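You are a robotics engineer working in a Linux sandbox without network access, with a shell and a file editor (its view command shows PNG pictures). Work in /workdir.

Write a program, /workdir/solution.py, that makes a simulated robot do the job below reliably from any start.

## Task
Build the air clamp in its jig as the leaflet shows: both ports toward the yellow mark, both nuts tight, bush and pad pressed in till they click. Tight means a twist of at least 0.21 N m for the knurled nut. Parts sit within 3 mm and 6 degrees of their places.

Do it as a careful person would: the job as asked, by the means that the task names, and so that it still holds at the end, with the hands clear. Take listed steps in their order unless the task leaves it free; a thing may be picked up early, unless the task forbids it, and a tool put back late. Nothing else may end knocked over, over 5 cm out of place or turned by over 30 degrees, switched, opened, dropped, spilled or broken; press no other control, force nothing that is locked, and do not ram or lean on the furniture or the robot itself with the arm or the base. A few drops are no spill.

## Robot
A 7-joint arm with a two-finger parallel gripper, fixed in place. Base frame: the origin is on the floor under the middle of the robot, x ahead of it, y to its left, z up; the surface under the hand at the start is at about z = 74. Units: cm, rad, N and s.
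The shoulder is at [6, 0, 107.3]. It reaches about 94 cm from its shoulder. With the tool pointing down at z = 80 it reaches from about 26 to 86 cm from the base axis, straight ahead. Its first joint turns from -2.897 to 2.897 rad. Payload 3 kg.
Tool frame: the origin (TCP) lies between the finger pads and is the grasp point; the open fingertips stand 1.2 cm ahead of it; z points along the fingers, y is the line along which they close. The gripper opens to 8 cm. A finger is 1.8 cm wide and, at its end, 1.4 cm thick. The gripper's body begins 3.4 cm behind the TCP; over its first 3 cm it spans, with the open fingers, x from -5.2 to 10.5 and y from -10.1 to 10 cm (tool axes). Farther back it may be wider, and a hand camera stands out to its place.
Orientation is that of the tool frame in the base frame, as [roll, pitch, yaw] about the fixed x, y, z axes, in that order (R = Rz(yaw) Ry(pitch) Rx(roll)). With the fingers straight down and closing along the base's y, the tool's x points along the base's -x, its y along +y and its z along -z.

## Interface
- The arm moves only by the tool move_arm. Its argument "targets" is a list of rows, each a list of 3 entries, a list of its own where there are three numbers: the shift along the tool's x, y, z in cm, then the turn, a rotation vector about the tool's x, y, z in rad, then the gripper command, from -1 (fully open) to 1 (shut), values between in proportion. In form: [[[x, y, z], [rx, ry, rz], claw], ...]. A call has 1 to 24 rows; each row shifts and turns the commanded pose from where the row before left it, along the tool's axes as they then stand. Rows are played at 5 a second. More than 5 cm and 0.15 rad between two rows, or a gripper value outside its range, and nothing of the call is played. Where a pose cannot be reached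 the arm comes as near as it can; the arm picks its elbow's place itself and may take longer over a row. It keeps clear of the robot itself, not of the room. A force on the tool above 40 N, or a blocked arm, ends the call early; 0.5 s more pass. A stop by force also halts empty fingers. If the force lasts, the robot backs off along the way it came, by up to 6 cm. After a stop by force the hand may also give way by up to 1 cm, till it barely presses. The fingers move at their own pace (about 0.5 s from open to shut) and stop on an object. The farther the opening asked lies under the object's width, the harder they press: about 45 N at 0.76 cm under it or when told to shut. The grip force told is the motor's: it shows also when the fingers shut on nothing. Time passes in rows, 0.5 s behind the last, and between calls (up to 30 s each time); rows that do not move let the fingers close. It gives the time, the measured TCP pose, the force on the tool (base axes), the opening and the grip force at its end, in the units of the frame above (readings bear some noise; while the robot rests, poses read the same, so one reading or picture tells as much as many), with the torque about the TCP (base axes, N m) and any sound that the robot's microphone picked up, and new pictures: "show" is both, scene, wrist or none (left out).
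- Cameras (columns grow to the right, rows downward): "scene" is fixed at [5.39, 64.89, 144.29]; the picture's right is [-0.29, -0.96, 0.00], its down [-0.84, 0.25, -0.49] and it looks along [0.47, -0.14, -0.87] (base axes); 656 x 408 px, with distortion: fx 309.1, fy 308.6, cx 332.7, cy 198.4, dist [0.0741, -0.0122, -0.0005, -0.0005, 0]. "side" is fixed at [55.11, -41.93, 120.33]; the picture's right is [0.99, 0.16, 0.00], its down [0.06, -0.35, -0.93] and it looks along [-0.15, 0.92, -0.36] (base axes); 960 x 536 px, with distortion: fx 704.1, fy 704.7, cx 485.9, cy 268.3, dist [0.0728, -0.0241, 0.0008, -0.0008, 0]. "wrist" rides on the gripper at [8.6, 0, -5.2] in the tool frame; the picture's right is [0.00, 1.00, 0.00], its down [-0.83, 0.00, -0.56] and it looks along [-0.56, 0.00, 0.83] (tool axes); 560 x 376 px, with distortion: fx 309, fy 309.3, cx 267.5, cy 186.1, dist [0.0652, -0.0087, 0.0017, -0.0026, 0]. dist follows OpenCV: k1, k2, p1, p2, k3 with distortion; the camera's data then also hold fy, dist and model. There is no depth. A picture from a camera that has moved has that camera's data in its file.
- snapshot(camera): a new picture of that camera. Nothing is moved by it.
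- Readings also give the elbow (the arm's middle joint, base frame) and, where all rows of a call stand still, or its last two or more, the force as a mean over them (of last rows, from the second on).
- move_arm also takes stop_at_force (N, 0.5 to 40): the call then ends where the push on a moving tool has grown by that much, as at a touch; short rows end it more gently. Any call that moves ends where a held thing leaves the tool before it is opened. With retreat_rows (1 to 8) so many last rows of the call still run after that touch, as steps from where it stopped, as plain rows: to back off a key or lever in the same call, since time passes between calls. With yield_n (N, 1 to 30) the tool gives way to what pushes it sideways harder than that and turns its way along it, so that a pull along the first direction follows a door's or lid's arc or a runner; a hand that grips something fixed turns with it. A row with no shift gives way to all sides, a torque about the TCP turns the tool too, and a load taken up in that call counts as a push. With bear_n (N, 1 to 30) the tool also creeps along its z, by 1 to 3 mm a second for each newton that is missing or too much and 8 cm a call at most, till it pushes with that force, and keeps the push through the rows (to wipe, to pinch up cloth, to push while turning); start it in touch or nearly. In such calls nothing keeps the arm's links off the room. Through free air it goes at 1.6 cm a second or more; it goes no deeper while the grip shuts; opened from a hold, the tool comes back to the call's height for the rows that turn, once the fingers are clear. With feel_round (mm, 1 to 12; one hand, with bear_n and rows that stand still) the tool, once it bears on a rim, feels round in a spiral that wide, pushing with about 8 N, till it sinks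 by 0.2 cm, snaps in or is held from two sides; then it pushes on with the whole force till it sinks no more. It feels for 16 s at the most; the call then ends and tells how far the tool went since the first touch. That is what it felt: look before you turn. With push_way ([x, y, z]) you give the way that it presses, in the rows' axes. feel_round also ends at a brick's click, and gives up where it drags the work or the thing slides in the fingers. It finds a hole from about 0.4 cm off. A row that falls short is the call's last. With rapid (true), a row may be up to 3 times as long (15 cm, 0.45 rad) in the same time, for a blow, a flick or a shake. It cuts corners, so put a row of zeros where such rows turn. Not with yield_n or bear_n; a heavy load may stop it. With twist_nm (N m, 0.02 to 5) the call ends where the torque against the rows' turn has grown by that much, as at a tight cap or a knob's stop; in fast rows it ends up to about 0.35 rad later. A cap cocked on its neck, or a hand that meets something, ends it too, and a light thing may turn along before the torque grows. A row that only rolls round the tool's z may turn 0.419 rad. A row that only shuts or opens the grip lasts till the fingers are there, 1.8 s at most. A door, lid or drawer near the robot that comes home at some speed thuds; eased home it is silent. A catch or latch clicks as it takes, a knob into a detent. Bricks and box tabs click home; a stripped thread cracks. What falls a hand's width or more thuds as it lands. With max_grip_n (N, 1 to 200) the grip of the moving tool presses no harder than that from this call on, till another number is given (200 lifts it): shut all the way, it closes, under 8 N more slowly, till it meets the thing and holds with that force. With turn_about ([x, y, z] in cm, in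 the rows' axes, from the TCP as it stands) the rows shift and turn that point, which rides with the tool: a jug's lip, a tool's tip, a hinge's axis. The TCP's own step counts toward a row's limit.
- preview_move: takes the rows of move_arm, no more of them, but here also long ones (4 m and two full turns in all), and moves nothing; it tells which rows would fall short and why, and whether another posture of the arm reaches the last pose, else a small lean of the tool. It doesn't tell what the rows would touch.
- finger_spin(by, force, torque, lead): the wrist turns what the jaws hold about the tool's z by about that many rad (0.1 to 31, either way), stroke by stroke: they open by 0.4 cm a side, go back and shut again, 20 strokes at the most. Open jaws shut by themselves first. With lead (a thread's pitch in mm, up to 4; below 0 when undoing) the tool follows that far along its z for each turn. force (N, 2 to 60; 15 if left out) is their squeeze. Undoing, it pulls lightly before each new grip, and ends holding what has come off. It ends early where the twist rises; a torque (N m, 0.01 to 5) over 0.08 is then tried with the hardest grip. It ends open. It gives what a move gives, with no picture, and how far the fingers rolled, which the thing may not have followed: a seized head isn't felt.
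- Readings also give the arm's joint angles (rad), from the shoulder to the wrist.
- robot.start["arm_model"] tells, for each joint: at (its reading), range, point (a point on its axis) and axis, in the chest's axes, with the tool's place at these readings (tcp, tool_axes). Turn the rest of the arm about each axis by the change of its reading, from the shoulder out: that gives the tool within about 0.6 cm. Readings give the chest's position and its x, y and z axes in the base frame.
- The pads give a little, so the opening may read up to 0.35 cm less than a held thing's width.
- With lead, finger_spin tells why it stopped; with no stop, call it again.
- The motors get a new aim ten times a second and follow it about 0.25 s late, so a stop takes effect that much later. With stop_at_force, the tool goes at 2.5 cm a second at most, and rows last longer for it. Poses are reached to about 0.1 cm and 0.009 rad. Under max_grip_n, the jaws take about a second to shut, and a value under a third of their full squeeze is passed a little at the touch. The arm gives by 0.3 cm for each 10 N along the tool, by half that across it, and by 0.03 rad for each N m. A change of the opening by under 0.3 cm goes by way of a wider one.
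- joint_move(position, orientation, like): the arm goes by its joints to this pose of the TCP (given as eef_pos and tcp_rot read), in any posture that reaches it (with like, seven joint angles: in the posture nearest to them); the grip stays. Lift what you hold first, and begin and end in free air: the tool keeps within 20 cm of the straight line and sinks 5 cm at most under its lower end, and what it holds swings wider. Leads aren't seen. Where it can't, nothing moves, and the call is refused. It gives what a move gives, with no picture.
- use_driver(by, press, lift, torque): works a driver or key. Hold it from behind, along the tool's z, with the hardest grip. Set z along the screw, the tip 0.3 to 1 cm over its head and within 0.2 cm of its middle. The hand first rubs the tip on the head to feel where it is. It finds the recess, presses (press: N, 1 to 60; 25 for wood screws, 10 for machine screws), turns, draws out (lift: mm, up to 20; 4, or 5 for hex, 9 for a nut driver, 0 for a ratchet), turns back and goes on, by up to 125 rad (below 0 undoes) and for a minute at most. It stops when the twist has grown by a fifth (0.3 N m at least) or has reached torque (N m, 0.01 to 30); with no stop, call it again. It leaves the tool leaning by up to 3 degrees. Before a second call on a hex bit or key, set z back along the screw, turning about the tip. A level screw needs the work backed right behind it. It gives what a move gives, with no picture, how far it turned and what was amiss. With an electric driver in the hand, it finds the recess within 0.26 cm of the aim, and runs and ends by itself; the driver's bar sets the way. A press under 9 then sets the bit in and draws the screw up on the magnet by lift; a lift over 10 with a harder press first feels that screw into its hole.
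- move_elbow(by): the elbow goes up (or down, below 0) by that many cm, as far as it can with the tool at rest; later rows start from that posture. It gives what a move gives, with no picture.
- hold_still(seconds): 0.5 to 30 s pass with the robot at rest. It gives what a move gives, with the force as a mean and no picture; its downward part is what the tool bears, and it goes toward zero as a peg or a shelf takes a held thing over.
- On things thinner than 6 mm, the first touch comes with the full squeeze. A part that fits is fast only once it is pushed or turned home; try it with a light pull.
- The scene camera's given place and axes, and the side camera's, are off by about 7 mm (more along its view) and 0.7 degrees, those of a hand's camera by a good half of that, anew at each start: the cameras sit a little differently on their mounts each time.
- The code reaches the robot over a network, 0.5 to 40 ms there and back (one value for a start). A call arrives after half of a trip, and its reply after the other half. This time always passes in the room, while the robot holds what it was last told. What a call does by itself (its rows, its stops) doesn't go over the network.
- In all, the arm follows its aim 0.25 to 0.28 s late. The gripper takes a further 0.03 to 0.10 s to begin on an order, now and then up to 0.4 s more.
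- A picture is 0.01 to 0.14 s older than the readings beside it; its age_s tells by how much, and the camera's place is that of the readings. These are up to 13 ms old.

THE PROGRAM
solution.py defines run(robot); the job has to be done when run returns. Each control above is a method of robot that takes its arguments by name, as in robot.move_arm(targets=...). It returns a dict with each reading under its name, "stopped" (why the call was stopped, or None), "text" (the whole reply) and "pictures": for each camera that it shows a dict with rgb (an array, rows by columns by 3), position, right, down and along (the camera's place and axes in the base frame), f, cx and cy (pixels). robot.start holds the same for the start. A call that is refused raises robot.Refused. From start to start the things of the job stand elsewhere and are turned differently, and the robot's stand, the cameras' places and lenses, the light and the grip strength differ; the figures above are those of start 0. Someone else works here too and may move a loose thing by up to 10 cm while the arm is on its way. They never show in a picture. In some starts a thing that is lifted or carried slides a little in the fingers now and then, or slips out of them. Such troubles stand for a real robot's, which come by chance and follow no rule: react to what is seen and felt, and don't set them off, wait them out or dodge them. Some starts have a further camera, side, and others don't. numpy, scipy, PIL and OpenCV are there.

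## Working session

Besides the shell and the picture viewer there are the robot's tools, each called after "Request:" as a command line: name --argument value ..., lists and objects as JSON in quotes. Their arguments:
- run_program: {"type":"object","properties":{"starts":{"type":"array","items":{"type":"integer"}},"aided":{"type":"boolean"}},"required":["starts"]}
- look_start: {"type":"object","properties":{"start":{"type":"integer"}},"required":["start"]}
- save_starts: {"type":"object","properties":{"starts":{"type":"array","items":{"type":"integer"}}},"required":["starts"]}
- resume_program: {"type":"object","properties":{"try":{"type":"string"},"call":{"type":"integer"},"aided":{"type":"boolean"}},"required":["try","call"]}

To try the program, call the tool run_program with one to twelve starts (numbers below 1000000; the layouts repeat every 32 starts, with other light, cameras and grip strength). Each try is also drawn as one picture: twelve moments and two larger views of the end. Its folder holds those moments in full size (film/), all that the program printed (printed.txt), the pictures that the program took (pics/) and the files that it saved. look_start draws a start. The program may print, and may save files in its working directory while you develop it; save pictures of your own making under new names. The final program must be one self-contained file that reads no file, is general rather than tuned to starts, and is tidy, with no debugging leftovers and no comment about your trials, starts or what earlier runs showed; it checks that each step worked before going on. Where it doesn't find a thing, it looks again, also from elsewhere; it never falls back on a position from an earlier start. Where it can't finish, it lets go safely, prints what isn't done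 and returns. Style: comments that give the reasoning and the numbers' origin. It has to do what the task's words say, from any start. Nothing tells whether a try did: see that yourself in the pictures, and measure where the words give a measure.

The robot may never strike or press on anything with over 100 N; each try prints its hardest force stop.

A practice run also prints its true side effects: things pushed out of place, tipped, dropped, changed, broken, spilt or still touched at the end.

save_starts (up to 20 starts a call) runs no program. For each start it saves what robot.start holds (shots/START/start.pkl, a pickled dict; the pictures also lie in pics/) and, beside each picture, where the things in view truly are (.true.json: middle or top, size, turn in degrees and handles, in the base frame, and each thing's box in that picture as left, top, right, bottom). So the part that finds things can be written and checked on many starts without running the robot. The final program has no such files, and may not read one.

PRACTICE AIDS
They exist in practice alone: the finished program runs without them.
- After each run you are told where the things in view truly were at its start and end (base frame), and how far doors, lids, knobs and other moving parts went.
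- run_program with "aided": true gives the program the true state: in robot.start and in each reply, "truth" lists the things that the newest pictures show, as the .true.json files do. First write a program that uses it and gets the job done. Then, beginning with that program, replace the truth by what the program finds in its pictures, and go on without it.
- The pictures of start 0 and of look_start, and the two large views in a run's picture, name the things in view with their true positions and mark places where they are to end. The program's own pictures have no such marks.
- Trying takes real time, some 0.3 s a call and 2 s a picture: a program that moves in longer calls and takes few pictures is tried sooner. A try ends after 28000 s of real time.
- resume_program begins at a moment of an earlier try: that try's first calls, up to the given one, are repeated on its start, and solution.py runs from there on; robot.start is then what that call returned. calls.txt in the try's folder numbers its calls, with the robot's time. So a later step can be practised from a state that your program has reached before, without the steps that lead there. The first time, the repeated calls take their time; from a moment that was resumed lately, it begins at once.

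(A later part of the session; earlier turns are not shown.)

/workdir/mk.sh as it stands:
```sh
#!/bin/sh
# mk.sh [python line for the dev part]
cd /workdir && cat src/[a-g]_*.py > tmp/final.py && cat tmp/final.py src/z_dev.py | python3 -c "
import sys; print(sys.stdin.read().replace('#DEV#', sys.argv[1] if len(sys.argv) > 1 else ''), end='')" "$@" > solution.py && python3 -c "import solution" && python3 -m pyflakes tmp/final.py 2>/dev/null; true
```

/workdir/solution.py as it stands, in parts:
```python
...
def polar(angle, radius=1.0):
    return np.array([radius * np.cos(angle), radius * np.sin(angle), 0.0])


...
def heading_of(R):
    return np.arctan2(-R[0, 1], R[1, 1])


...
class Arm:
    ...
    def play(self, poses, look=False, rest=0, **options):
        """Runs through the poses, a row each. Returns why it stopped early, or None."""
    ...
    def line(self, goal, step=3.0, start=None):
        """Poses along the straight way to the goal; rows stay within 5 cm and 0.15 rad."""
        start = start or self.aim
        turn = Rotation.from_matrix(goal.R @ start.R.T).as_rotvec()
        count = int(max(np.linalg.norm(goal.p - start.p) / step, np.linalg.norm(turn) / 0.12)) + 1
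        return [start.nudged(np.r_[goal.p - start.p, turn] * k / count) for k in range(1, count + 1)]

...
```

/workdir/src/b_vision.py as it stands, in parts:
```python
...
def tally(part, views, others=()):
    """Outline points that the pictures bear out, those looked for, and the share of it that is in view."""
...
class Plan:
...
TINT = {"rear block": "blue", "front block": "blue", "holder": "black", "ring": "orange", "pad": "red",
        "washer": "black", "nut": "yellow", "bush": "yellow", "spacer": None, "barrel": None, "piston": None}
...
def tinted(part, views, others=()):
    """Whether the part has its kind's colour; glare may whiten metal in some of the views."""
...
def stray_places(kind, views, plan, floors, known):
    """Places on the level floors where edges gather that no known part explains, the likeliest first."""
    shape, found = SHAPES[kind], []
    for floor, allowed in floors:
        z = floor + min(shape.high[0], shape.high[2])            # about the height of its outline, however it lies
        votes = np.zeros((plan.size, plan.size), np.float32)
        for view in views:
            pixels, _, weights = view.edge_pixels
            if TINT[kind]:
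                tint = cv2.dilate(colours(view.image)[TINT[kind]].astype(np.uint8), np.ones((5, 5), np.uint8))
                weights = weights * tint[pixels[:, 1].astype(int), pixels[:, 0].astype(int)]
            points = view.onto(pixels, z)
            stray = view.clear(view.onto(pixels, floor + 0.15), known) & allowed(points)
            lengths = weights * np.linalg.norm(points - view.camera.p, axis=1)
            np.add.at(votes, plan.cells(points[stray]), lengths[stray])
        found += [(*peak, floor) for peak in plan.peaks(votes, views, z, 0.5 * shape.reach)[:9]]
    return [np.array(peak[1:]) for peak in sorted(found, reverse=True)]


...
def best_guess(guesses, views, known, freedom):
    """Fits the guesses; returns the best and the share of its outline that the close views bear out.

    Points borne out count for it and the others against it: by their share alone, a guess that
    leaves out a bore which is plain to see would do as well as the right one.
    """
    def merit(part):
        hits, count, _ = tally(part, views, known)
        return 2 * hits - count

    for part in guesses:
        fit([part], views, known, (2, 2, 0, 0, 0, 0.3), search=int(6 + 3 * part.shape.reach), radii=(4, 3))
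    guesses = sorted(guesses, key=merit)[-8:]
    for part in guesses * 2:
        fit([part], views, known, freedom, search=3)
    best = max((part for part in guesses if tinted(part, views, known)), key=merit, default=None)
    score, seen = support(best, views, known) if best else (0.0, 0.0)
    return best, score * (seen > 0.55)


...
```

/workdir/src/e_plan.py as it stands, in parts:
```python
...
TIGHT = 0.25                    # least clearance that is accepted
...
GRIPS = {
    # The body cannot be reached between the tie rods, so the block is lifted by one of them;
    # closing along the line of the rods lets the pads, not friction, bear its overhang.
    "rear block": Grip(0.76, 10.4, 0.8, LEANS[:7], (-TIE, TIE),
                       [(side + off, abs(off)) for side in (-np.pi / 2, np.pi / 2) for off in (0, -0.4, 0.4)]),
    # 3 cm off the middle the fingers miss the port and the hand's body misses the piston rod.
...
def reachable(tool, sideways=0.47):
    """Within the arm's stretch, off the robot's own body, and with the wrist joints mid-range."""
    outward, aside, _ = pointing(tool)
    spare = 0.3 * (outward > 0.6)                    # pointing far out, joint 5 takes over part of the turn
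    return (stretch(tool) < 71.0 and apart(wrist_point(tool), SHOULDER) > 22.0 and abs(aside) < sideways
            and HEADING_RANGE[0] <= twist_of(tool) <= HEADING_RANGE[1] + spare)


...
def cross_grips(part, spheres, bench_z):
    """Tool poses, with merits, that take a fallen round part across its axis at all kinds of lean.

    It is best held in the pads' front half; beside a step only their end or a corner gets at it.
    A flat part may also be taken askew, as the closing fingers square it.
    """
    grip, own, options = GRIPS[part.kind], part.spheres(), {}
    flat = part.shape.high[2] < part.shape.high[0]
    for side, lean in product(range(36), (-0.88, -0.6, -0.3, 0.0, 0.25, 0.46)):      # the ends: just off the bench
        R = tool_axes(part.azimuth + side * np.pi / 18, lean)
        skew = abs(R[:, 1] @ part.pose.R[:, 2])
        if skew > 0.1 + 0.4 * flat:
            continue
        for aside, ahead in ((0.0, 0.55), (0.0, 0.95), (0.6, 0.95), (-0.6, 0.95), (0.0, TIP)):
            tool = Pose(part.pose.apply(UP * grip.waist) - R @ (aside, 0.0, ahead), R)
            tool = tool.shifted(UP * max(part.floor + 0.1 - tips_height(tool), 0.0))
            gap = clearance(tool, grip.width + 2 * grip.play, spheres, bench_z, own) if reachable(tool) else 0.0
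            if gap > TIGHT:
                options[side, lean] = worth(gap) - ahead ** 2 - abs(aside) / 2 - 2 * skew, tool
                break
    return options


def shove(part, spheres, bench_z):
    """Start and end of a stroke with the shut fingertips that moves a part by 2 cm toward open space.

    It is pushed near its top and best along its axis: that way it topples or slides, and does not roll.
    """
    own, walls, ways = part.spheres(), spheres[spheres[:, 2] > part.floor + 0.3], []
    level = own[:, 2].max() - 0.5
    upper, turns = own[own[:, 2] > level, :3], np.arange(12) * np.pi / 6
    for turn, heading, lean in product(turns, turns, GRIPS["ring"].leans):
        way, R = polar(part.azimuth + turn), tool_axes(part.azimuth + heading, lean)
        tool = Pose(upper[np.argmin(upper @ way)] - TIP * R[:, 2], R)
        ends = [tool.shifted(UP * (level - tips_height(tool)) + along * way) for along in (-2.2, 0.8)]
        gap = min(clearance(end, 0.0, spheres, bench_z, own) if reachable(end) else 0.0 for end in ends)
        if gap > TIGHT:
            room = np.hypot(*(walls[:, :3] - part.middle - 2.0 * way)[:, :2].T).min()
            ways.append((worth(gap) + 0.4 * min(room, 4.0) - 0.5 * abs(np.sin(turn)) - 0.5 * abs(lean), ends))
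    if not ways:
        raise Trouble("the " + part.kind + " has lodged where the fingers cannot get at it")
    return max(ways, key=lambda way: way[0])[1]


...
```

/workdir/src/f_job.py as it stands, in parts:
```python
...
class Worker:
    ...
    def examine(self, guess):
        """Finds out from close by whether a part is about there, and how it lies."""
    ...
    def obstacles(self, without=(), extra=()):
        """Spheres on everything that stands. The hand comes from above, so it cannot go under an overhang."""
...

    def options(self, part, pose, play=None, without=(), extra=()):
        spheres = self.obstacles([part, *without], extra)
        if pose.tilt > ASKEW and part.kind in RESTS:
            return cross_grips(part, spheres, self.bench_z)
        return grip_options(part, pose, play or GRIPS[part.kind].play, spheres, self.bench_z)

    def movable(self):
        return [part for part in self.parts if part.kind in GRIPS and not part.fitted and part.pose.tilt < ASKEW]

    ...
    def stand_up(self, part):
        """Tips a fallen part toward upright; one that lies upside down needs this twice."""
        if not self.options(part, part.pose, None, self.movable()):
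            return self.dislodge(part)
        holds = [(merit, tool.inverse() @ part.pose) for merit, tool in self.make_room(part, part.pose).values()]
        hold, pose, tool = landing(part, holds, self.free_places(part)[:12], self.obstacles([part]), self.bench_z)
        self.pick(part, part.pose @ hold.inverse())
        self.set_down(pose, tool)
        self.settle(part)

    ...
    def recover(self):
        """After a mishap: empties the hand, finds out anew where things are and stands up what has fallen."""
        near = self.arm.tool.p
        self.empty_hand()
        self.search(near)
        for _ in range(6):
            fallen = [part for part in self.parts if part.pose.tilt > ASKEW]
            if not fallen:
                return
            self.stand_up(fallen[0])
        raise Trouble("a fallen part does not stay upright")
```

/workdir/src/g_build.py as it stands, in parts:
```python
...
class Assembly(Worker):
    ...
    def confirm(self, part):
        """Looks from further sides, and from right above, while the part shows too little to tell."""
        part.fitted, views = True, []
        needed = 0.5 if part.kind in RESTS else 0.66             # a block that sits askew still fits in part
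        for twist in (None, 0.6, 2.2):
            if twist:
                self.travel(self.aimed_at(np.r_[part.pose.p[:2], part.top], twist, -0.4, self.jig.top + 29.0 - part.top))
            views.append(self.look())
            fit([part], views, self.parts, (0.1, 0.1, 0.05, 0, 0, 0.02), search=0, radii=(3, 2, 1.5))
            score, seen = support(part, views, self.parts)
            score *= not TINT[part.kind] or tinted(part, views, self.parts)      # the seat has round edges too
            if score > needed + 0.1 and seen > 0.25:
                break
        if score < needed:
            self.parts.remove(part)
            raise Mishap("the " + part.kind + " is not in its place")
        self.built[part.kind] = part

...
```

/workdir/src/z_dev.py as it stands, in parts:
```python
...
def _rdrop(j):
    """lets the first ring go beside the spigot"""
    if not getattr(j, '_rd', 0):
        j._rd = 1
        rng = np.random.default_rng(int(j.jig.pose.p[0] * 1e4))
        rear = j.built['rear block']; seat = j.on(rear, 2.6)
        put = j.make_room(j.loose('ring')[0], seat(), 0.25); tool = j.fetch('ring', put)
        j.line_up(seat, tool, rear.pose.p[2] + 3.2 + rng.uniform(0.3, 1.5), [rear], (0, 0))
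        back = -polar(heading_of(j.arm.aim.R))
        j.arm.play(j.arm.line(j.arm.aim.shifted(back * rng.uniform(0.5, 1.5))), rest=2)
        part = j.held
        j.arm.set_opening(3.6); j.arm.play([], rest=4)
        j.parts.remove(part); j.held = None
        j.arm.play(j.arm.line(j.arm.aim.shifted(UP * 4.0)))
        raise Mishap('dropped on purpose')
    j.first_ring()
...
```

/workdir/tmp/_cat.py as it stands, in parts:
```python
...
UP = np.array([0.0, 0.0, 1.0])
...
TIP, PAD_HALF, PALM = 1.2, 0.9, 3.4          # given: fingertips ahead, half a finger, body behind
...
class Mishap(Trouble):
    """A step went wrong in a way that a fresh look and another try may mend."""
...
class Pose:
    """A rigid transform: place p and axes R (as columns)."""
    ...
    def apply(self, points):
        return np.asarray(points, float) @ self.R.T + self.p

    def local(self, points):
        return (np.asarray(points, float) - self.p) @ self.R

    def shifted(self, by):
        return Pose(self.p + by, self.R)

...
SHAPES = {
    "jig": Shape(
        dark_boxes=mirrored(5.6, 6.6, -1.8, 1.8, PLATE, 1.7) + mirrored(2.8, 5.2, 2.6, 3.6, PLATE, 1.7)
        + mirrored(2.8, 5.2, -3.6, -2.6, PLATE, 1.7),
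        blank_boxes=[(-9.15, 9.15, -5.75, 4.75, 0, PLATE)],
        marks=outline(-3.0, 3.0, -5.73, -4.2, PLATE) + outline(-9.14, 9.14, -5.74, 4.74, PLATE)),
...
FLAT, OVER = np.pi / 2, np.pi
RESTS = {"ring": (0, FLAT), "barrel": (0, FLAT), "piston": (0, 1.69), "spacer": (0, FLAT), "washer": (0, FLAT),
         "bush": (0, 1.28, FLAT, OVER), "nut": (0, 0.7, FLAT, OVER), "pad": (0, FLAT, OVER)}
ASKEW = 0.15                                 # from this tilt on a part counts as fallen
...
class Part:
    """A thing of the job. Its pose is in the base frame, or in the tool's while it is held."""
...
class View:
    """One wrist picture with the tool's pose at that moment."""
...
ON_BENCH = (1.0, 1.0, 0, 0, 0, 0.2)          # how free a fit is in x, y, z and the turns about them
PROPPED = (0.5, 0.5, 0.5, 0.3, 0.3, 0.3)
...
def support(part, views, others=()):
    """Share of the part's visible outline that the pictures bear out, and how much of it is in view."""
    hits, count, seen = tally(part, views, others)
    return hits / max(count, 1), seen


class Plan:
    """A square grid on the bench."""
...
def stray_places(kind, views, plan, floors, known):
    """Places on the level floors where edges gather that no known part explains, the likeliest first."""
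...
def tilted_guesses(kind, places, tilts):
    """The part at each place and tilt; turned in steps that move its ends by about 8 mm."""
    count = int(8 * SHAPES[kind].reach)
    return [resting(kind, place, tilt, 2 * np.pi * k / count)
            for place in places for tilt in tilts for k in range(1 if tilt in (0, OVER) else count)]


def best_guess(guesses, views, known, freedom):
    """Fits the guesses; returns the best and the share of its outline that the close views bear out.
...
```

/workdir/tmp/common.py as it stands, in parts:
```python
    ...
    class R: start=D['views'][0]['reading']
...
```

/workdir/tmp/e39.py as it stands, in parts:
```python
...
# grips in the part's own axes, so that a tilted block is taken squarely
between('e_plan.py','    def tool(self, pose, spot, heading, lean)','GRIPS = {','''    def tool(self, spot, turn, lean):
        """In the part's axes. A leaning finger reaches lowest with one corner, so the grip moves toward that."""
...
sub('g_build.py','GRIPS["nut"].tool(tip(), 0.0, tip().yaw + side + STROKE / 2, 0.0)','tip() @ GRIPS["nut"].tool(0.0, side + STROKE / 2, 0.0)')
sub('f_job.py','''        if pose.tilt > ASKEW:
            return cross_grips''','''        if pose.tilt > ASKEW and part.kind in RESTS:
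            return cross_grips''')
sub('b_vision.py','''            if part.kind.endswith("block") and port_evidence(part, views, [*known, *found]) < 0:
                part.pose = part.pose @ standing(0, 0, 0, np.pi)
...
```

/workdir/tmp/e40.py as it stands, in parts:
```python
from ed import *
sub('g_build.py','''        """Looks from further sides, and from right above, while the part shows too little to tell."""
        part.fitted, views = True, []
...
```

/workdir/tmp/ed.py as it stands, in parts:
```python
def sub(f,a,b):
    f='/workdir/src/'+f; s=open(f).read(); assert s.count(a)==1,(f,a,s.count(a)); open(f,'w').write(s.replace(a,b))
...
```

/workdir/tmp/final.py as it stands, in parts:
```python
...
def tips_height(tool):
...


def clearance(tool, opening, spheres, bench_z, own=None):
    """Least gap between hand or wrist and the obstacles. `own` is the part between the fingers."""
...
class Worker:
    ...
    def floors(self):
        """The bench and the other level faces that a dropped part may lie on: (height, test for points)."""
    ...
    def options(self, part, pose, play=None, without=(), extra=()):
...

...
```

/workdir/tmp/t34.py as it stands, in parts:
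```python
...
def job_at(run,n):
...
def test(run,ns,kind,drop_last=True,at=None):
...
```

View /workdir/tmp/o.png

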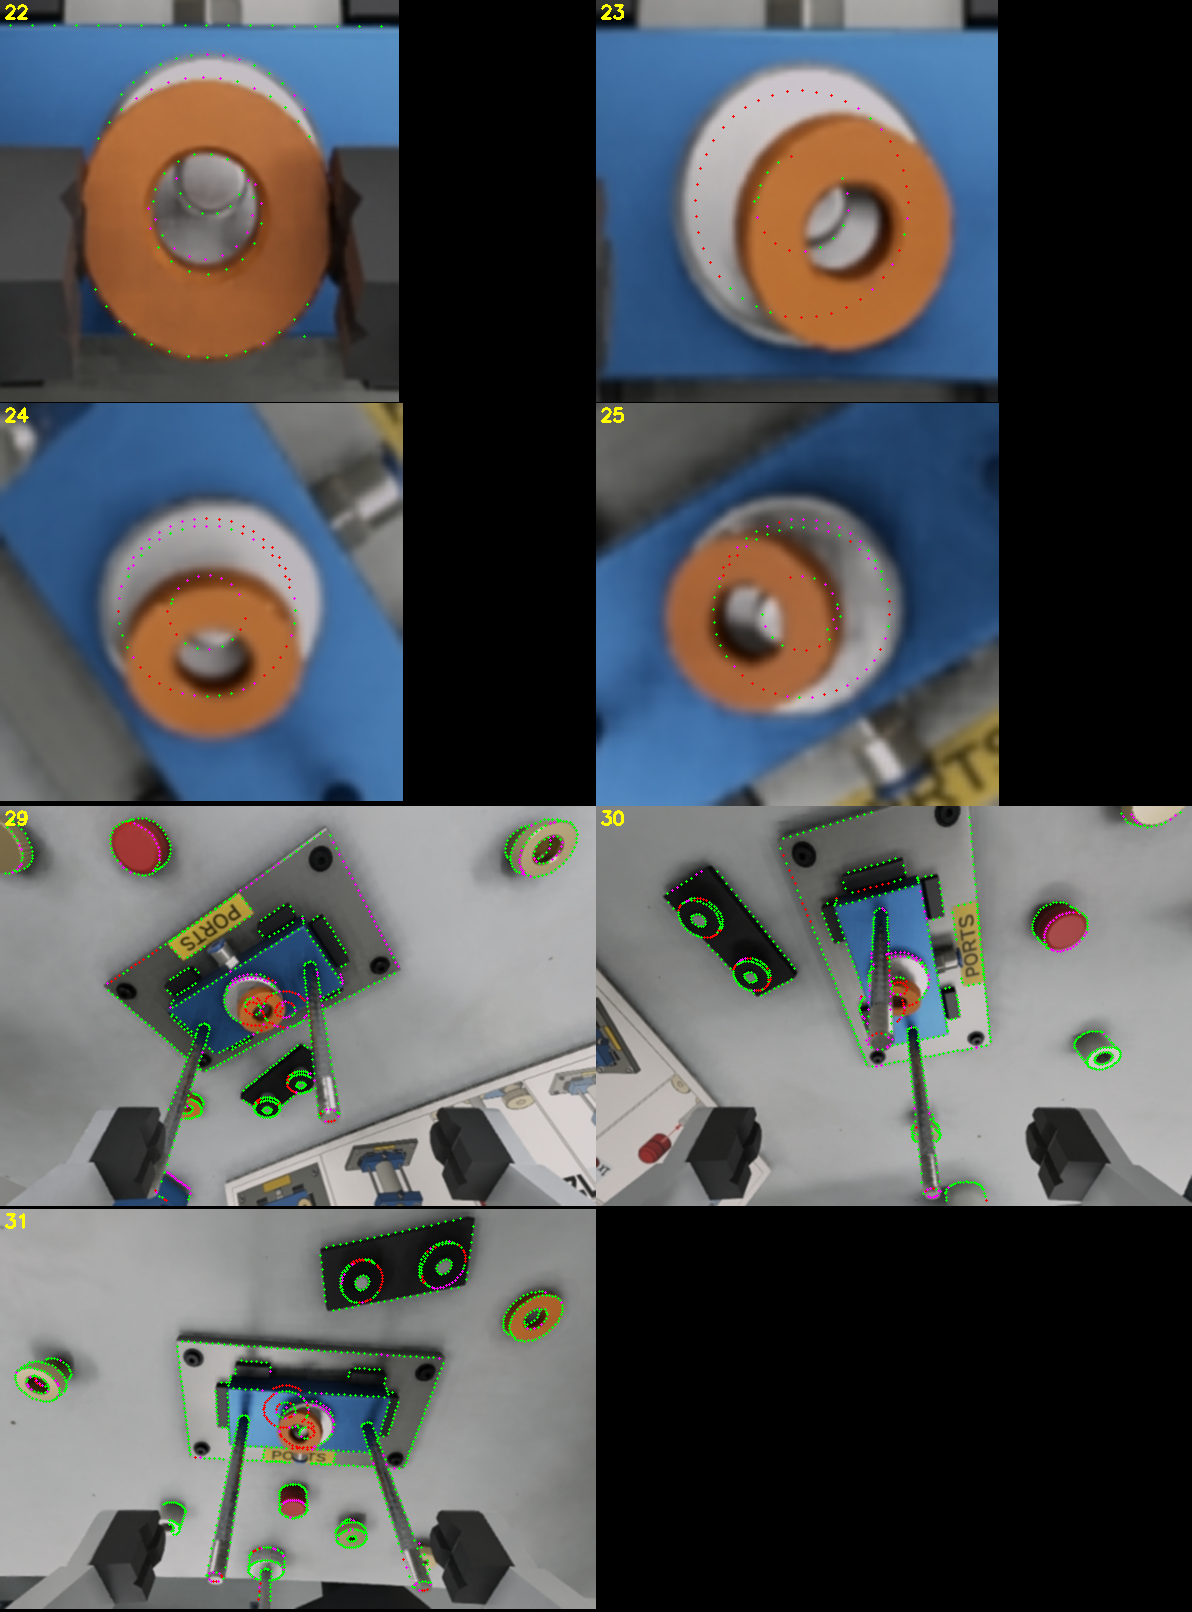

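```bash
cd /workdir/tmp; cat > t43.py <<'E'
from t34 import *
run='031_start75'
for ns in ((29,30,31),(32,33,34),(35,36,37)):
    D,j=job_at(run,ns[-1])
    views=[View(D['views'][n]['reading'],j.arm.mount) for n in ns]
    guess=j.parts.pop()
    J=j.jig.pose
    print('guess',J.local(guess.pose.p))
    plan=Plan(guess.middle,3.0+guess.shape.reach,0.15)
    places=stray_places('ring',views,plan,j.floors(),j.parts)
    print([J.local(p).round(1).tolist() for p in places[:6]])
    part,score=best_guess([guess]+tilted_guesses('ring',places[:2],RESTS['ring']),views,j.parts,ON_BENCH)
    print('rest',score, part and (J.local(part.middle),part.pose.tilt))
    tilts=np.arange(0.5,FLAT,0.55)
    part,score=best_guess(tilted_guesses('ring',places[:2],tilts),views,j.parts,PROPPED)
    print('prop',score, part and (J.local(part.middle),part.pose.tilt))
    pl=[J.apply((0.3,0.5,3.6))]
    part,score=best_guess(tilted_guesses('ring',pl,tilts),views,j.parts,PROPPED)
    print('prop at',score, part and (J.local(part.middle),part.pose.tilt))
    j.parts.append(part)
    print(len(j.options(part,part.pose)))
E
python3 t43.py; sed -n 456,556p ../runs/031_start77/log.txt | grep -v "move_arm" | cut -c1-200
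```

```text
guess [-1.59  1.52  2.95]
[[-1.9, -0.8, 3.0], [0.1, 2.1, 3.0], [1.0, 3.6, 1.0], [-0.3, -4.5, 1.0]]
rest 0.43410852713178294 (array([-0.29,  0.76,  3.35]), np.float64(0.0))
prop 0.47058823529411764 (array([-0.71,  1.41,  4.57]), np.float64(0.9961270301817605))
prop at 0.9282511210762332 (array([-0.57,  0.31,  4.37]), np.float64(0.31486438297624714))
1
guess [-0.53  3.43  1.  ]
[[-2.4, -2.0, 3.0], [-1.0, 1.9, 3.0], [0.7, -2.6, 3.0], [1.0, 3.3, 1.0]]
rest 0.4 (array([-0.33,  1.35,  4.45]), np.float64(1.5707963267948963))
prop 0.4153846153846154 (array([-0.4 ,  1.2 ,  3.87]), np.float64(0.7442990623774807))
prop at 0.9386792452830188 (array([-0.58,  0.32,  4.36]), np.float64(0.32865216979232964))
0
guess [15.27  6.72  0.  ]
[[14.6, 8.5, 0.0]]
rest 0.32682926829268294 (array([14.59,  7.28,  1.5 ]), np.float64(1.5707963267948963))
prop 0.48026315789473684 (array([14.2 ,  7.65,  0.53]), np.float64(0.5058583506735292))
prop at 0.0 None
< pick held (4.34 13.09 78.78 | yaw -160.7 tilt 0.0 0.0) 
> line_up 88.21 
   drop at washer (-4.31 0.03 91.19 | yaw 129.8 tilt 0.0 -0.0) op 0.00
!! line_up stopped on the way: the held thing left the tool (test)
> let_go 0.30 
> confirm washer 
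      fit v83/1 washer (-4.33 -0.00 87.00 | yaw -0.0 tilt 0.0 0.0) d[ 0.02 -0.02 -0.  ] sup 0.17/0.46 
      fit v84/2 washer (-4.28 0.00 87.00 | yaw -0.0 tilt 0.0 0.0) d[ 0.04 -0.03 -0.01] sup 0.12/0.54 
      fit v85/3 washer (-4.24 -0.02 87.00 | yaw -0.0 tilt 0.0 0.0) d[ 0.01 -0.04 -0.  ] sup 0.30/0.56 
!! confirm the washer is not in its place
> recover 
> empty_hand 
> search 
      find [] -> []
> check_pegs 
   elbow [32.66, 15.25, 117.41] -> [29.4, 18.62, 119.99] [0.335, 1.058, 0.749, 1.171, -0.7, 1.159, -2.517] -> [0.585, 0.929, 0.319, 1.196, -0.293, 1.061, -2.677]
   #234 t596 move_elbow 0 {'by': 20.0} -> 3.10 15.22 87.42  F[ 0.  0. -0.] h-1.90 Mz0.00 op 7.95 out of reach, approached as far as the arm can: row 1 aim[ 0.09 -0.05 -0.04]
      fit v91/3 holder (2.39 12.42 74.00 | yaw -160.8 tilt 0.0 0.0) d[ 0.06 -0.02  0.  ] sup 0.97/0.89 
      find ['washer'] -> []
> examine washer 
< examine ('washer', '(-2.43 -2.12 87.00 | yaw 45.0 tilt 0.0 0.0)', 'tilt 0.00 az 0.00') v94
> make_room washer 0.25 
< make_room  
> pick washer 
      fit v95/1 holder (2.41 12.40 74.00 | yaw -160.8 tilt 0.0 0.0) d[-0.01 -0.03  0.  ] sup 0.96/0.89 
      fit v96/2 holder (2.39 12.39 74.00 | yaw -160.8 tilt 0.0 0.0) d[-0.02  0.01  0.  ] sup 0.98/0.84 
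      fit v97/1 washer (0.34 11.63 78.87 | yaw -160.7 tilt -2.4 0.9) d[-0.08  0.01 -0.02] sup 0.86/0.79 hand [-0.04  0.01  0.95]
      fit v97/1 washer (0.30 11.63 78.85 | yaw -160.8 tilt -0.0 0.1) d[-0.1  -0.03  0.  ] sup 0.82/0.76 hand [-0.06 -0.02  0.97]
< pick held (0.30 11.63 78.85 | yaw -160.8 tilt -0.0 0.1) 
> line_up 88.21 
      fit v98/1 washer (-4.29 -0.12 91.22 | yaw 100.4 tilt 1.4 2.1) d[-0.02  0.04  0.01] sup 0.87/0.79 hand [-0.08  0.02  0.98]
      fit v98/1 washer (-4.26 -0.10 91.23 | yaw 100.4 tilt 0.1 -0.1) d[-0.01 -0.    0.  ] sup 0.81/0.76 hand [-0.07 -0.02  0.97]
      fit v98/1 rear block (0.07 -0.03 75.01 | yaw -0.3 tilt 0.0 0.0) d[ 0.01 -0.02  0.  ] sup 0.67/0.16 
      fit v99/1 washer (-4.43 -0.09 88.53 | yaw 99.9 tilt 1.8 0.4) d[0.   0.06 0.03] sup 0.88/0.76 hand [-0.06  0.03  0.99]
      fit v99/1 washer (-4.39 -0.11 88.55 | yaw 99.9 tilt 0.1 -0.1) d[ 0.04  0.05 -0.  ] sup 0.85/0.76 hand [-0.03  0.02  0.97]
      fit v99/2 rear block (0.07 -0.02 75.01 | yaw -0.3 tilt 0.0 0.0) d[0.01 0.01 0.  ] sup 0.79/0.09 
< line_up held (-4.37 -0.01 88.58 | yaw 99.9 tilt 0.1 -0.1) 
> lower 87.31 6.00 
< lower held (-4.35 0.03 87.27 | yaw 99.8 tilt 0.2 -0.2) False
> let_go 0.30 
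> confirm washer 
      fit v100/1 washer (-4.35 -0.02 87.01 | yaw -0.0 tilt 0.0 0.0) d[-0.04 -0.   -0.  ] sup 0.92/0.41 
> attempt second washer @260
> make_room washer 0.25 
< make_room  
> make_room washer 
!! make_room there is no room for the hand at the washer
!! attempt there is no room for the hand at the washer
> withdraw 
> empty_hand Traceback (most recent call last):
  File "/workdir/tmp/t43.py", line 21, in <module>
    print(len(j.options(part,part.pose)))
                             ^^^^^^^^^
AttributeError: 'NoneType' object has no attribute 'pose'
```

```bash
cd /workdir/tmp; cat ed.py; python3 t34.py 2>&1 | cut -c1-260; cat t40.py
```

```text
def sub(f,a,b):
    f='/workdir/src/'+f; s=open(f).read(); assert s.count(a)==1,(f,a,s.count(a)); open(f,'w').write(s.replace(a,b))
def between(f,a,b,new):
    f='/workdir/src/'+f; s=open(f).read(); assert s.count(a)==1,(f,a,s.count(a)); i=s.index(a); j=s.index(b,i) if b else len(s); open(f,'w').write(s[:i]+new+s[j:])
024_start48 (19, 20, 21) places [[59.3, 48.0, 74.8], [60.3, 43.8, 74.8]] -> middle [58.75 48.44 74.99] tilt 0.00 floor 74.79 sup 0.72/0.73 options 7 best [(np.float64(0.46), -0.15), (np.float64(0.58), 0.0)] 5.9s
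024_start52 (22, 23, 24) places [[58.2, 39.2, 75.0], [58.7, 41.9, 74.0]] -> middle [58.32 41.5  74.71] tilt 0.55 floor 73.94 sup 0.78/0.97 options 7 best [(np.float64(-0.6), (0, -0.3)), (np.float64(-0.6), (18, 0.25))] landing tilt 0.01 hold [-0.6   0.    0.95]
024_start58 (22, 23, 24) places [[51.9, 56.1, 74.0], [50.9, 55.4, 74.8]] -> middle [51.45 55.74 74.87] tilt 0.67 floor 74.00 sup 0.88/0.98 options 1 best [(np.float64(-1.35), (35, 0.0))] landing tilt 0.21 hold [ 0.  -0.   1.2] 6.1s
024_start44 (38, 39, 40) places [[53.6, 50.4, 75.0], [56.6, 52.9, 74.0]] -> middle [56.66 53.52 74.66] tilt 0.45 floor 73.98 sup 0.79/1.00 options 15 best [(np.float64(-0.29), (16, 0.25)), (np.float64(-0.22), (16, 0.0))] landing tilt 0.01 hold [-0.6   0.    0.
024_start44 (22, 23, 24) places [[64.2, 60.3, 74.0], [63.8, 56.0, 74.8]] -> middle [64.19 60.36 74.2 ] tilt 0.00 floor 74.00 sup 0.92/1.00 options 3 best [(np.float64(0.26), -0.45), (np.float64(0.43), 0.3)] 2.7s
026_start65 (23, 24, 25) places [[54.9, 36.7, 77.0]] -> middle [55.45 36.33 78.06] tilt 0.39 floor 77.12 sup 0.94/0.97 options 0 best [] 9.3s
024_start52 (25, 26, 27) places [[40.5, 33.0, 74.0]] ->  4.1s
026_start65 (32, 33, 34) places [[44.8, 52.9, 74.0], [54.1, 44.6, 74.0]] -> middle [46.84 53.62 76.35] tilt 1.57 floor 74.02 sup 0.86/1.00 options 8 best [(np.float64(0.49), (0, 0.0)), (np.float64(0.49), (18, 0.0))] landing tilt 0.12 hold [-0.    0.    0.55] 9
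from t34 import *
import t34
def sh(j,part):
    t=time.time()
    try:
        a,b=shove(part,j.obstacles([part]),j.bench_z)
        print('   shove from',a.p-part.middle,'to',b.p-part.middle,'dir-az %.2f'%wrap(np.arctan2(*(b.p-a.p)[1::-1])-part.azimuth),'lean %.2f'%np.arccos(-a.R[2,2]),'twist %.2f'%twist_of(a),'gap',[round(clearance(e,0,j.obstacles([part]),74,part.spheres()),2) for e in (a,b)],'%.1fs'%(time.time()-t))
    except Trouble as e: print('  ',e)
    print('   options w/o movable',len(j.options(part,part.pose,None,j.movable())))
j,part,views=test('028_start52',(44,45,46),'washer'); sh(j,part)
j,part,views=test('024_start58',(22,23,24),'washer'); sh(j,part)
j,part,views=test('028_start44',(35,36,37),'washer',False,(61.3,55.4,74.8)); part and sh(j,part)
D,j=job_at('026_start65',25); r=[p for p in j.parts if p.kind=='ring' and p.pose.p[2]>75][0]; j.parts.remove(r); j.parts.append(r)
t34.job_at=lambda *x:(D,j); j,part,views=test('026_start65',(23,24,25),'ring'); sh(j,part)
```

```bash
cd /workdir/tmp; cp -r ../src ../tmp/src_e40; cat > e41.py <<'E'
from ed import *
sub('b_vision.py','''    shape, found = SHAPES[kind], []
    for floor, allowed in floors:''','''    shape, found = SHAPES[kind], []
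    if TINT[kind] not in (None, "black"):            # a bright colour stands out in front of anything else
        known = [other for other in known if TINT.get(other.kind) == TINT[kind]]
    for floor, allowed in floors:''')
sub('e_plan.py','''    grip, own, options = GRIPS[part.kind], part.spheres(), {}
    flat = part.shape.high[2] < part.shape.high[0]
''','''    grip, own, options = GRIPS[part.kind], part.spheres(), {}
    waist, flat = part.pose.apply(UP * grip.waist), part.shape.high[2] < part.shape.high[0]
''')
sub('e_plan.py','''            tool = Pose(part.pose.apply(UP * grip.waist) - R @ (aside, 0.0, ahead), R)
            tool = tool.shifted(UP * max(part.floor + 0.1 - tips_height(tool), 0.0))
            gap = clearance(tool, grip.width + 2 * grip.play, spheres, bench_z, own) if reachable(tool) else 0.0
            if gap > TIGHT:
''','''            tool = Pose(waist - R @ (aside, 0.0, ahead), R)
            tool = tool.shifted(UP * max(part.floor + 0.1 - tips_height(tool), 0.0))
            if tool.local(waist)[2] > TIP + 0.05 or not reachable(tool):
                continue
            gap = clearance(tool, grip.width + 2 * grip.play, spheres, bench_z, own)
            if gap > TIGHT:
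''')
sub('e_plan.py','level = own[:, 2].max() - 0.5','level = max(own[:, 2].max() - 0.5, part.floor + 0.15)')
sub('f_job.py','''    def options(self, part, pose, play=None, without=(), extra=()):
        spheres = self.obstacles([part, *without], extra)
        if pose.tilt > ASKEW and part.kind in RESTS:
''','''    def astray(self, part):
        """Whether a loose part has fallen over, or has landed on the jig or the clamp."""
        return not part.fitted and (part.pose.tilt > ASKEW or (part.floor > self.bench_z + 0.5 and not part.peg))

    def options(self, part, pose, play=None, without=(), extra=()):
        spheres = self.obstacles([part, *without], extra)
        if pose is part.pose and self.astray(part) and part.kind in RESTS:
''')
sub('f_job.py','''part.kind in GRIPS and not part.fitted and part.pose.tilt < ASKEW]''','''part.kind in GRIPS and not (part.fitted or self.astray(part))]''')
sub('f_job.py','''        """Tips a fallen part toward upright; one that lies upside down needs this twice."""''','''        """Puts a stray part on the bench, tipped toward upright; one that lies upside down needs this twice."""''')
sub('f_job.py','''            fallen = [part for part in self.parts if part.pose.tilt > ASKEW]
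''','''            fallen = [part for part in self.parts if part.kind in GRIPS and self.astray(part)]
''')
sub('g_build.py','''            self.parts.remove(part)
            raise Mishap("the " + part.kind + " is not in its place")''','''            self.parts.remove(part)
            self.examine(Part(part.kind, part.pose))             # it may lie askew on its seat
            raise Mishap("the " + part.kind + " is not in its place")''')
E
python3 e41.py; python3 t34.py 2>&1 | cut -c1-260
cat > t43.py <<'E'
from t34 import *
def sh(j,part):
    try:
        a,b=shove(part,j.obstacles([part]),j.bench_z)
        J=j.jig.pose
        print('   part',J.local(part.middle),'shove from',J.local(a.apply((0,0,TIP))),'to',J.local(b.apply((0,0,TIP))),'lean %.2f'%np.arccos(-a.R[2,2]))
    except Trouble as e: print('  ',e)
j,part,views=test('031_start75',(29,30,31),'ring'); sh(j,part)
j,part,views=test('031_start75',(32,33,34),'ring')
j,part,views=test('031_start77',(92,93,94),'washer'); sh(j,part)
o=j.options(part,part.pose)
for k,(m,t) in sorted(o.items(),key=lambda e:-e[1][0])[:5]: print(k,round(m,2),t.local(part.middle))
E
python3 t43.py
```

```text
024_start48 (19, 20, 21) places [[59.3, 48.0, 74.8], [60.3, 43.8, 74.8]] -> middle [58.75 48.44 74.99] tilt 0.00 floor 74.79 sup 0.72/0.73 options 21 best [(np.float64(0.31), (15, 0.0)), (np.float64(0.31), (33, 0.0))] 7.3s
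024_start52 (22, 23, 24) places [[58.2, 39.2, 75.0], [58.7, 41.9, 74.0]] -> middle [58.32 41.5  74.71] tilt 0.55 floor 73.94 sup 0.78/0.97 options 7 best [(np.float64(-0.6), (0, -0.3)), (np.float64(-0.6), (18, 0.25))] landing tilt 0.01 hold [-0.6   0.    0.95]
024_start58 (22, 23, 24) places [[51.9, 56.1, 74.0], [50.9, 55.4, 74.8]] -> middle [51.45 55.74 74.87] tilt 0.67 floor 74.00 sup 0.88/0.98 options 1 best [(np.float64(-1.35), (35, 0.0))] landing tilt 0.21 hold [ 0.  -0.   1.2] 7.2s
024_start44 (38, 39, 40) places [[53.6, 50.4, 75.0], [56.6, 52.9, 74.0]] -> middle [56.66 53.52 74.66] tilt 0.45 floor 73.98 sup 0.79/1.00 options 15 best [(np.float64(-0.29), (16, 0.25)), (np.float64(-0.22), (16, 0.0))] landing tilt 0.01 hold [-0.6   0.    0.
024_start44 (22, 23, 24) places [[64.2, 60.3, 74.0], [63.8, 56.0, 74.8]] -> middle [64.19 60.36 74.2 ] tilt 0.00 floor 74.00 sup 0.92/1.00 options 3 best [(np.float64(0.26), -0.45), (np.float64(0.43), 0.3)] 2.7s
026_start65 (23, 24, 25) places [[55.7, 36.1, 77.0], [55.5, 36.3, 75.0]] -> middle [55.45 36.32 78.07] tilt 0.39 floor 77.13 sup 0.93/0.97 options 0 best [] 8.8s
024_start52 (25, 26, 27) places [[40.5, 33.0, 74.0]] ->  3.7s
026_start65 (32, 33, 34) places [[44.8, 52.9, 74.0], [54.1, 44.6, 74.0]] -> middle [46.84 53.62 76.35] tilt 1.57 floor 74.02 sup 0.86/1.00 options 8 best [(np.float64(0.49), (0, 0.0)), (np.float64(0.49), (18, 0.0))] landing tilt 0.12 hold [-0.    0.    0.55] 1
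031_start75 (29, 30, 31) places [[28.4, 56.5, 77.0], [28.3, 56.7, 75.0]] ->  6.5sTraceback (most recent call last):
  File "/workdir/tmp/t43.py", line 8, in <module>
    j,part,views=test('031_start75',(29,30,31),'ring'); sh(j,part)
                                                        ~~^^^^^^^^
  File "/workdir/tmp/t43.py", line 4, in sh
    a,b=shove(part,j.obstacles([part]),j.bench_z)
        ~~~~~^^^^^^^^^^^^^^^^^^^^^^^^^^^^^^^^^^^^
  File "/workdir/tmp/_cat.py", line 1269, in shove
    own, walls, ways = part.spheres(), spheres[spheres[:, 2] > part.floor + 0.3], []
                       ^^^^^^^^^^^^
AttributeError: 'NoneType' object has no attribute 'spheres'
```

```bash
cd /workdir/tmp; cat > t44.py <<'E'
from t34 import *
run='031_start75'
for ns in ((29,30,31),(32,33,34)):
    D,j=job_at(run,ns[-1])
    views=[View(D['views'][n]['reading'],j.arm.mount) for n in ns]
    guess=j.parts.pop()
    J=j.jig.pose
    plan=Plan(guess.middle,3.0+guess.shape.reach,0.15)
    places=stray_places('ring',views,plan,j.floors(),j.parts)
    print([J.local(p).round(1).tolist() for p in places[:6]])
    part,score=best_guess([guess]+tilted_guesses('ring',places[:2],RESTS['ring']),views,j.parts,ON_BENCH)
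    print('rest',score, part and (J.local(part.middle),part.pose.tilt))
    tilts=np.arange(0.5,FLAT,0.55)
    for up in (0,0.3,0.6,1.0):
        part,score=best_guess(tilted_guesses('ring',[places[0]+UP*up],tilts),views,j.parts,PROPPED)
        print('prop',up,score, part and (J.local(part.middle),part.pose.tilt, support(part,views,j.parts)))
E
python3 t44.py
```

```text
[[-0.4, 0.1, 3.0], [-0.6, 0.1, 1.0], [0.6, -3.5, 0.0], [1.1, 2.0, 0.0], [-0.8, -0.2, 0.0]]
rest 0.5026737967914439 (array([-0.85, -0.2 ,  4.45]), np.float64(1.5707963267948963))
prop 0 0.9234234234234234 (array([-0.56,  0.31,  4.36]), np.float64(0.32609112633004156), (np.float64(0.9234234234234234), np.float64(0.946236559139785)))
prop 0.3 0.9276018099547512 (array([-0.56,  0.32,  4.37]), np.float64(0.32575914160356156), (np.float64(0.9276018099547512), np.float64(0.9361702127659575)))
prop 0.6 0.9103139013452914 (array([-0.57,  0.32,  4.37]), np.float64(0.32083238332654324), (np.float64(0.9103139013452914), np.float64(0.946236559139785)))
prop 1.0 0.5219512195121951 (array([-0.79,  0.61,  5.27]), np.float64(1.0588361086216809), (np.float64(0.5219512195121951), np.float64(1.0)))
[[-0.5, 0.2, 3.0], [-0.4, 0.1, 1.0], [-0.5, -3.9, 1.0], [1.0, 1.6, 0.0], [-2.7, -1.7, 0.0], [-0.4, -2.1, 0.0]]
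rest 0.47651006711409394 (array([-0.56,  0.55,  4.45]), np.float64(1.5707963267948963))
prop 0 0.9282296650717703 (array([-0.58,  0.32,  4.36]), np.float64(0.3307302770229496), (np.float64(0.9282296650717703), np.float64(0.9456521739130435)))
prop 0.3 0.9330143540669856 (array([-0.58,  0.33,  4.36]), np.float64(0.32631657800841407), (np.float64(0.9330143540669856), np.float64(0.9456521739130435)))
prop 0.6 0.95260663507109 (array([-0.58,  0.32,  4.37]), np.float64(0.32988237544757243), (np.float64(0.95260663507109), np.float64(0.946236559139785)))
prop 1.0 0.8571428571428571 (array([-0.58,  0.33,  4.4 ]), np.float64(0.33820267561803186), (np.float64(0.8571428571428571), np.float64(0.946236559139785)))
```

```bash
cd /workdir/tmp; cat > e42.py <<'E'
from ed import *
sub('b_vision.py','''        hits, count, _ = tally(part, views, known)
        return 2 * hits - count
''','''        hits, count, seen = tally(part, views, known)
        return 2 * hits - count if seen > 0.55 else -np.inf
''')
sub('b_vision.py','''    best = max((part for part in guesses if tinted(part, views, known)), key=merit, default=None)
    score, seen = support(best, views, known) if best else (0.0, 0.0)
    return best, score * (seen > 0.55)
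''','''    best = max((part for part in guesses if merit(part) > 0 and tinted(part, views, known)), key=merit, default=None)
    return best, support(best, views, known)[0] if best else 0.0
''')
E
python3 e42.py; python3 t43.py | cut -c1-260;  python3 t34.py 2>&1 | cut -c1-260
```

```text
031_start75 (29, 30, 31) places [[28.4, 56.5, 77.0], [28.3, 56.7, 75.0]] -> middle [28.49 56.82 78.39] tilt 0.33 floor 77.53 sup 0.92/0.95 options 0 best [] 6.9s
   part [-0.56  0.31  4.36] shove from [ 2.44 -1.45  5.39] to [-0.23 -0.08  5.39] lean 0.85
031_start75 (32, 33, 34) places [[28.4, 56.7, 77.0], [28.4, 56.5, 75.0]] -> middle [28.48 56.84 78.39] tilt 0.33 floor 77.53 sup 0.93/0.95 options 0 best [] 6.8s
031_start77 (92, 93, 94) places [[43.6, 46.2, 87.0], [47.6, 49.6, 75.0]] -> middle [43.1  45.82 87.2 ] tilt 0.00 floor 87.00 sup 0.87/0.80 options 14 best [(np.float64(0.11), (22, -0.88)), (np.float64(0.24), (14, 0.0))] 4.3s
   part [-2.43 -2.12 13.2 ] shove from [-1.39 -5.3  13.15] to [-2.17 -2.4  13.15] lean 0.00
(14, 0.0) 0.24 [0.  0.  1.1]
(22, -0.88) 0.11 [-0.78 -0.    1.19]
(21, -0.88) 0.04 [-0.78 -0.    1.19]
(21, 0.0) 0.02 [0.  0.  1.1]
(3, 0.0) 0.02 [0.  0.  1.1]
024_start48 (19, 20, 21) places [[59.3, 48.0, 74.8], [60.3, 43.8, 74.8]] -> middle [58.75 48.44 74.99] tilt 0.00 floor 74.79 sup 0.72/0.73 options 21 best [(np.float64(0.31), (15, 0.0)), (np.float64(0.31), (33, 0.0))] 5.8s
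024_start52 (22, 23, 24) places [[58.2, 39.2, 75.0], [58.7, 41.9, 74.0]] -> middle [58.32 41.5  74.71] tilt 0.55 floor 73.94 sup 0.78/0.97 options 7 best [(np.float64(-0.6), (0, -0.3)), (np.float64(-0.6), (18, 0.25))] landing tilt 0.01 hold [-0.6   0.    0.95]
024_start58 (22, 23, 24) places [[51.9, 56.1, 74.0], [50.9, 55.4, 74.8]] -> middle [51.45 55.74 74.87] tilt 0.67 floor 74.00 sup 0.88/0.98 options 1 best [(np.float64(-1.35), (35, 0.0))] landing tilt 0.21 hold [ 0.  -0.   1.2] 6.1s
024_start44 (38, 39, 40) places [[53.6, 50.4, 75.0], [56.6, 52.9, 74.0]] -> middle [56.66 53.52 74.66] tilt 0.45 floor 73.98 sup 0.79/1.00 options 15 best [(np.float64(-0.29), (16, 0.25)), (np.float64(-0.22), (16, 0.0))] landing tilt 0.01 hold [-0.6   0.    0.
024_start44 (22, 23, 24) places [[64.2, 60.3, 74.0], [63.8, 56.0, 74.8]] -> middle [64.19 60.36 74.2 ] tilt 0.00 floor 74.00 sup 0.92/1.00 options 3 best [(np.float64(0.26), -0.45), (np.float64(0.43), 0.3)] 2.4s
026_start65 (23, 24, 25) places [[55.7, 36.1, 77.0], [55.5, 36.3, 75.0]] -> middle [55.45 36.32 78.07] tilt 0.39 floor 77.13 sup 0.93/0.97 options 0 best [] 7.4s
024_start52 (25, 26, 27) places [[40.5, 33.0, 74.0]] ->  2.9s
026_start65 (32, 33, 34) places [[44.8, 52.9, 74.0], [54.1, 44.6, 74.0]] -> middle [46.84 53.62 76.35] tilt 1.57 floor 74.02 sup 0.86/1.00 options 8 best [(np.float64(0.49), (0, 0.0)), (np.float64(0.49), (18, 0.0))] landing tilt 0.12 hold [-0.    0.    0.55] 8
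```

```bash
cd /workdir; python3 - <<'E'
s=open('src/z_dev.py').read()
s=s.replace("""        back = -polar(heading_of(j.arm.aim.R))
        j.arm.play(j.arm.line(j.arm.aim.shifted(back * rng.uniform(0.5, 1.5))), rest=2)""","""        back = -polar(heading_of(j.arm.aim.R) + rng.uniform(0, 6.28))
        j.arm.play(j.arm.line(j.arm.aim.shifted(back * rng.uniform(0.4, 0.7))), rest=2)""")
open('src/z_dev.py','w').write(s)
E
./mk.sh "Assembly.steps = lambda self: [('room', self.clear_site), ('rear', self.rear_block), ('ring', partial(_rdrop, self))]"; tail -3 solution.py | head -1; grep -n "Assembly.steps" solution.py
```

```text
    f(targets=rows[:24]); r = f(targets=[[[0, 0, 0], [0, 0, 0], claw]] * 3); r = f(targets=[[[0, 0, 0], [0, 0, 0], 1.0]] * 4)
2160:Assembly.steps = lambda self: [('room', self.clear_site), ('rear', self.rear_block), ('ring', partial(_rdrop, self))]
2202:            Assembly.steps = lambda self: [('drop %s %s %s' % d, partial(_drop, self, *d)) for d in DROPS]
```

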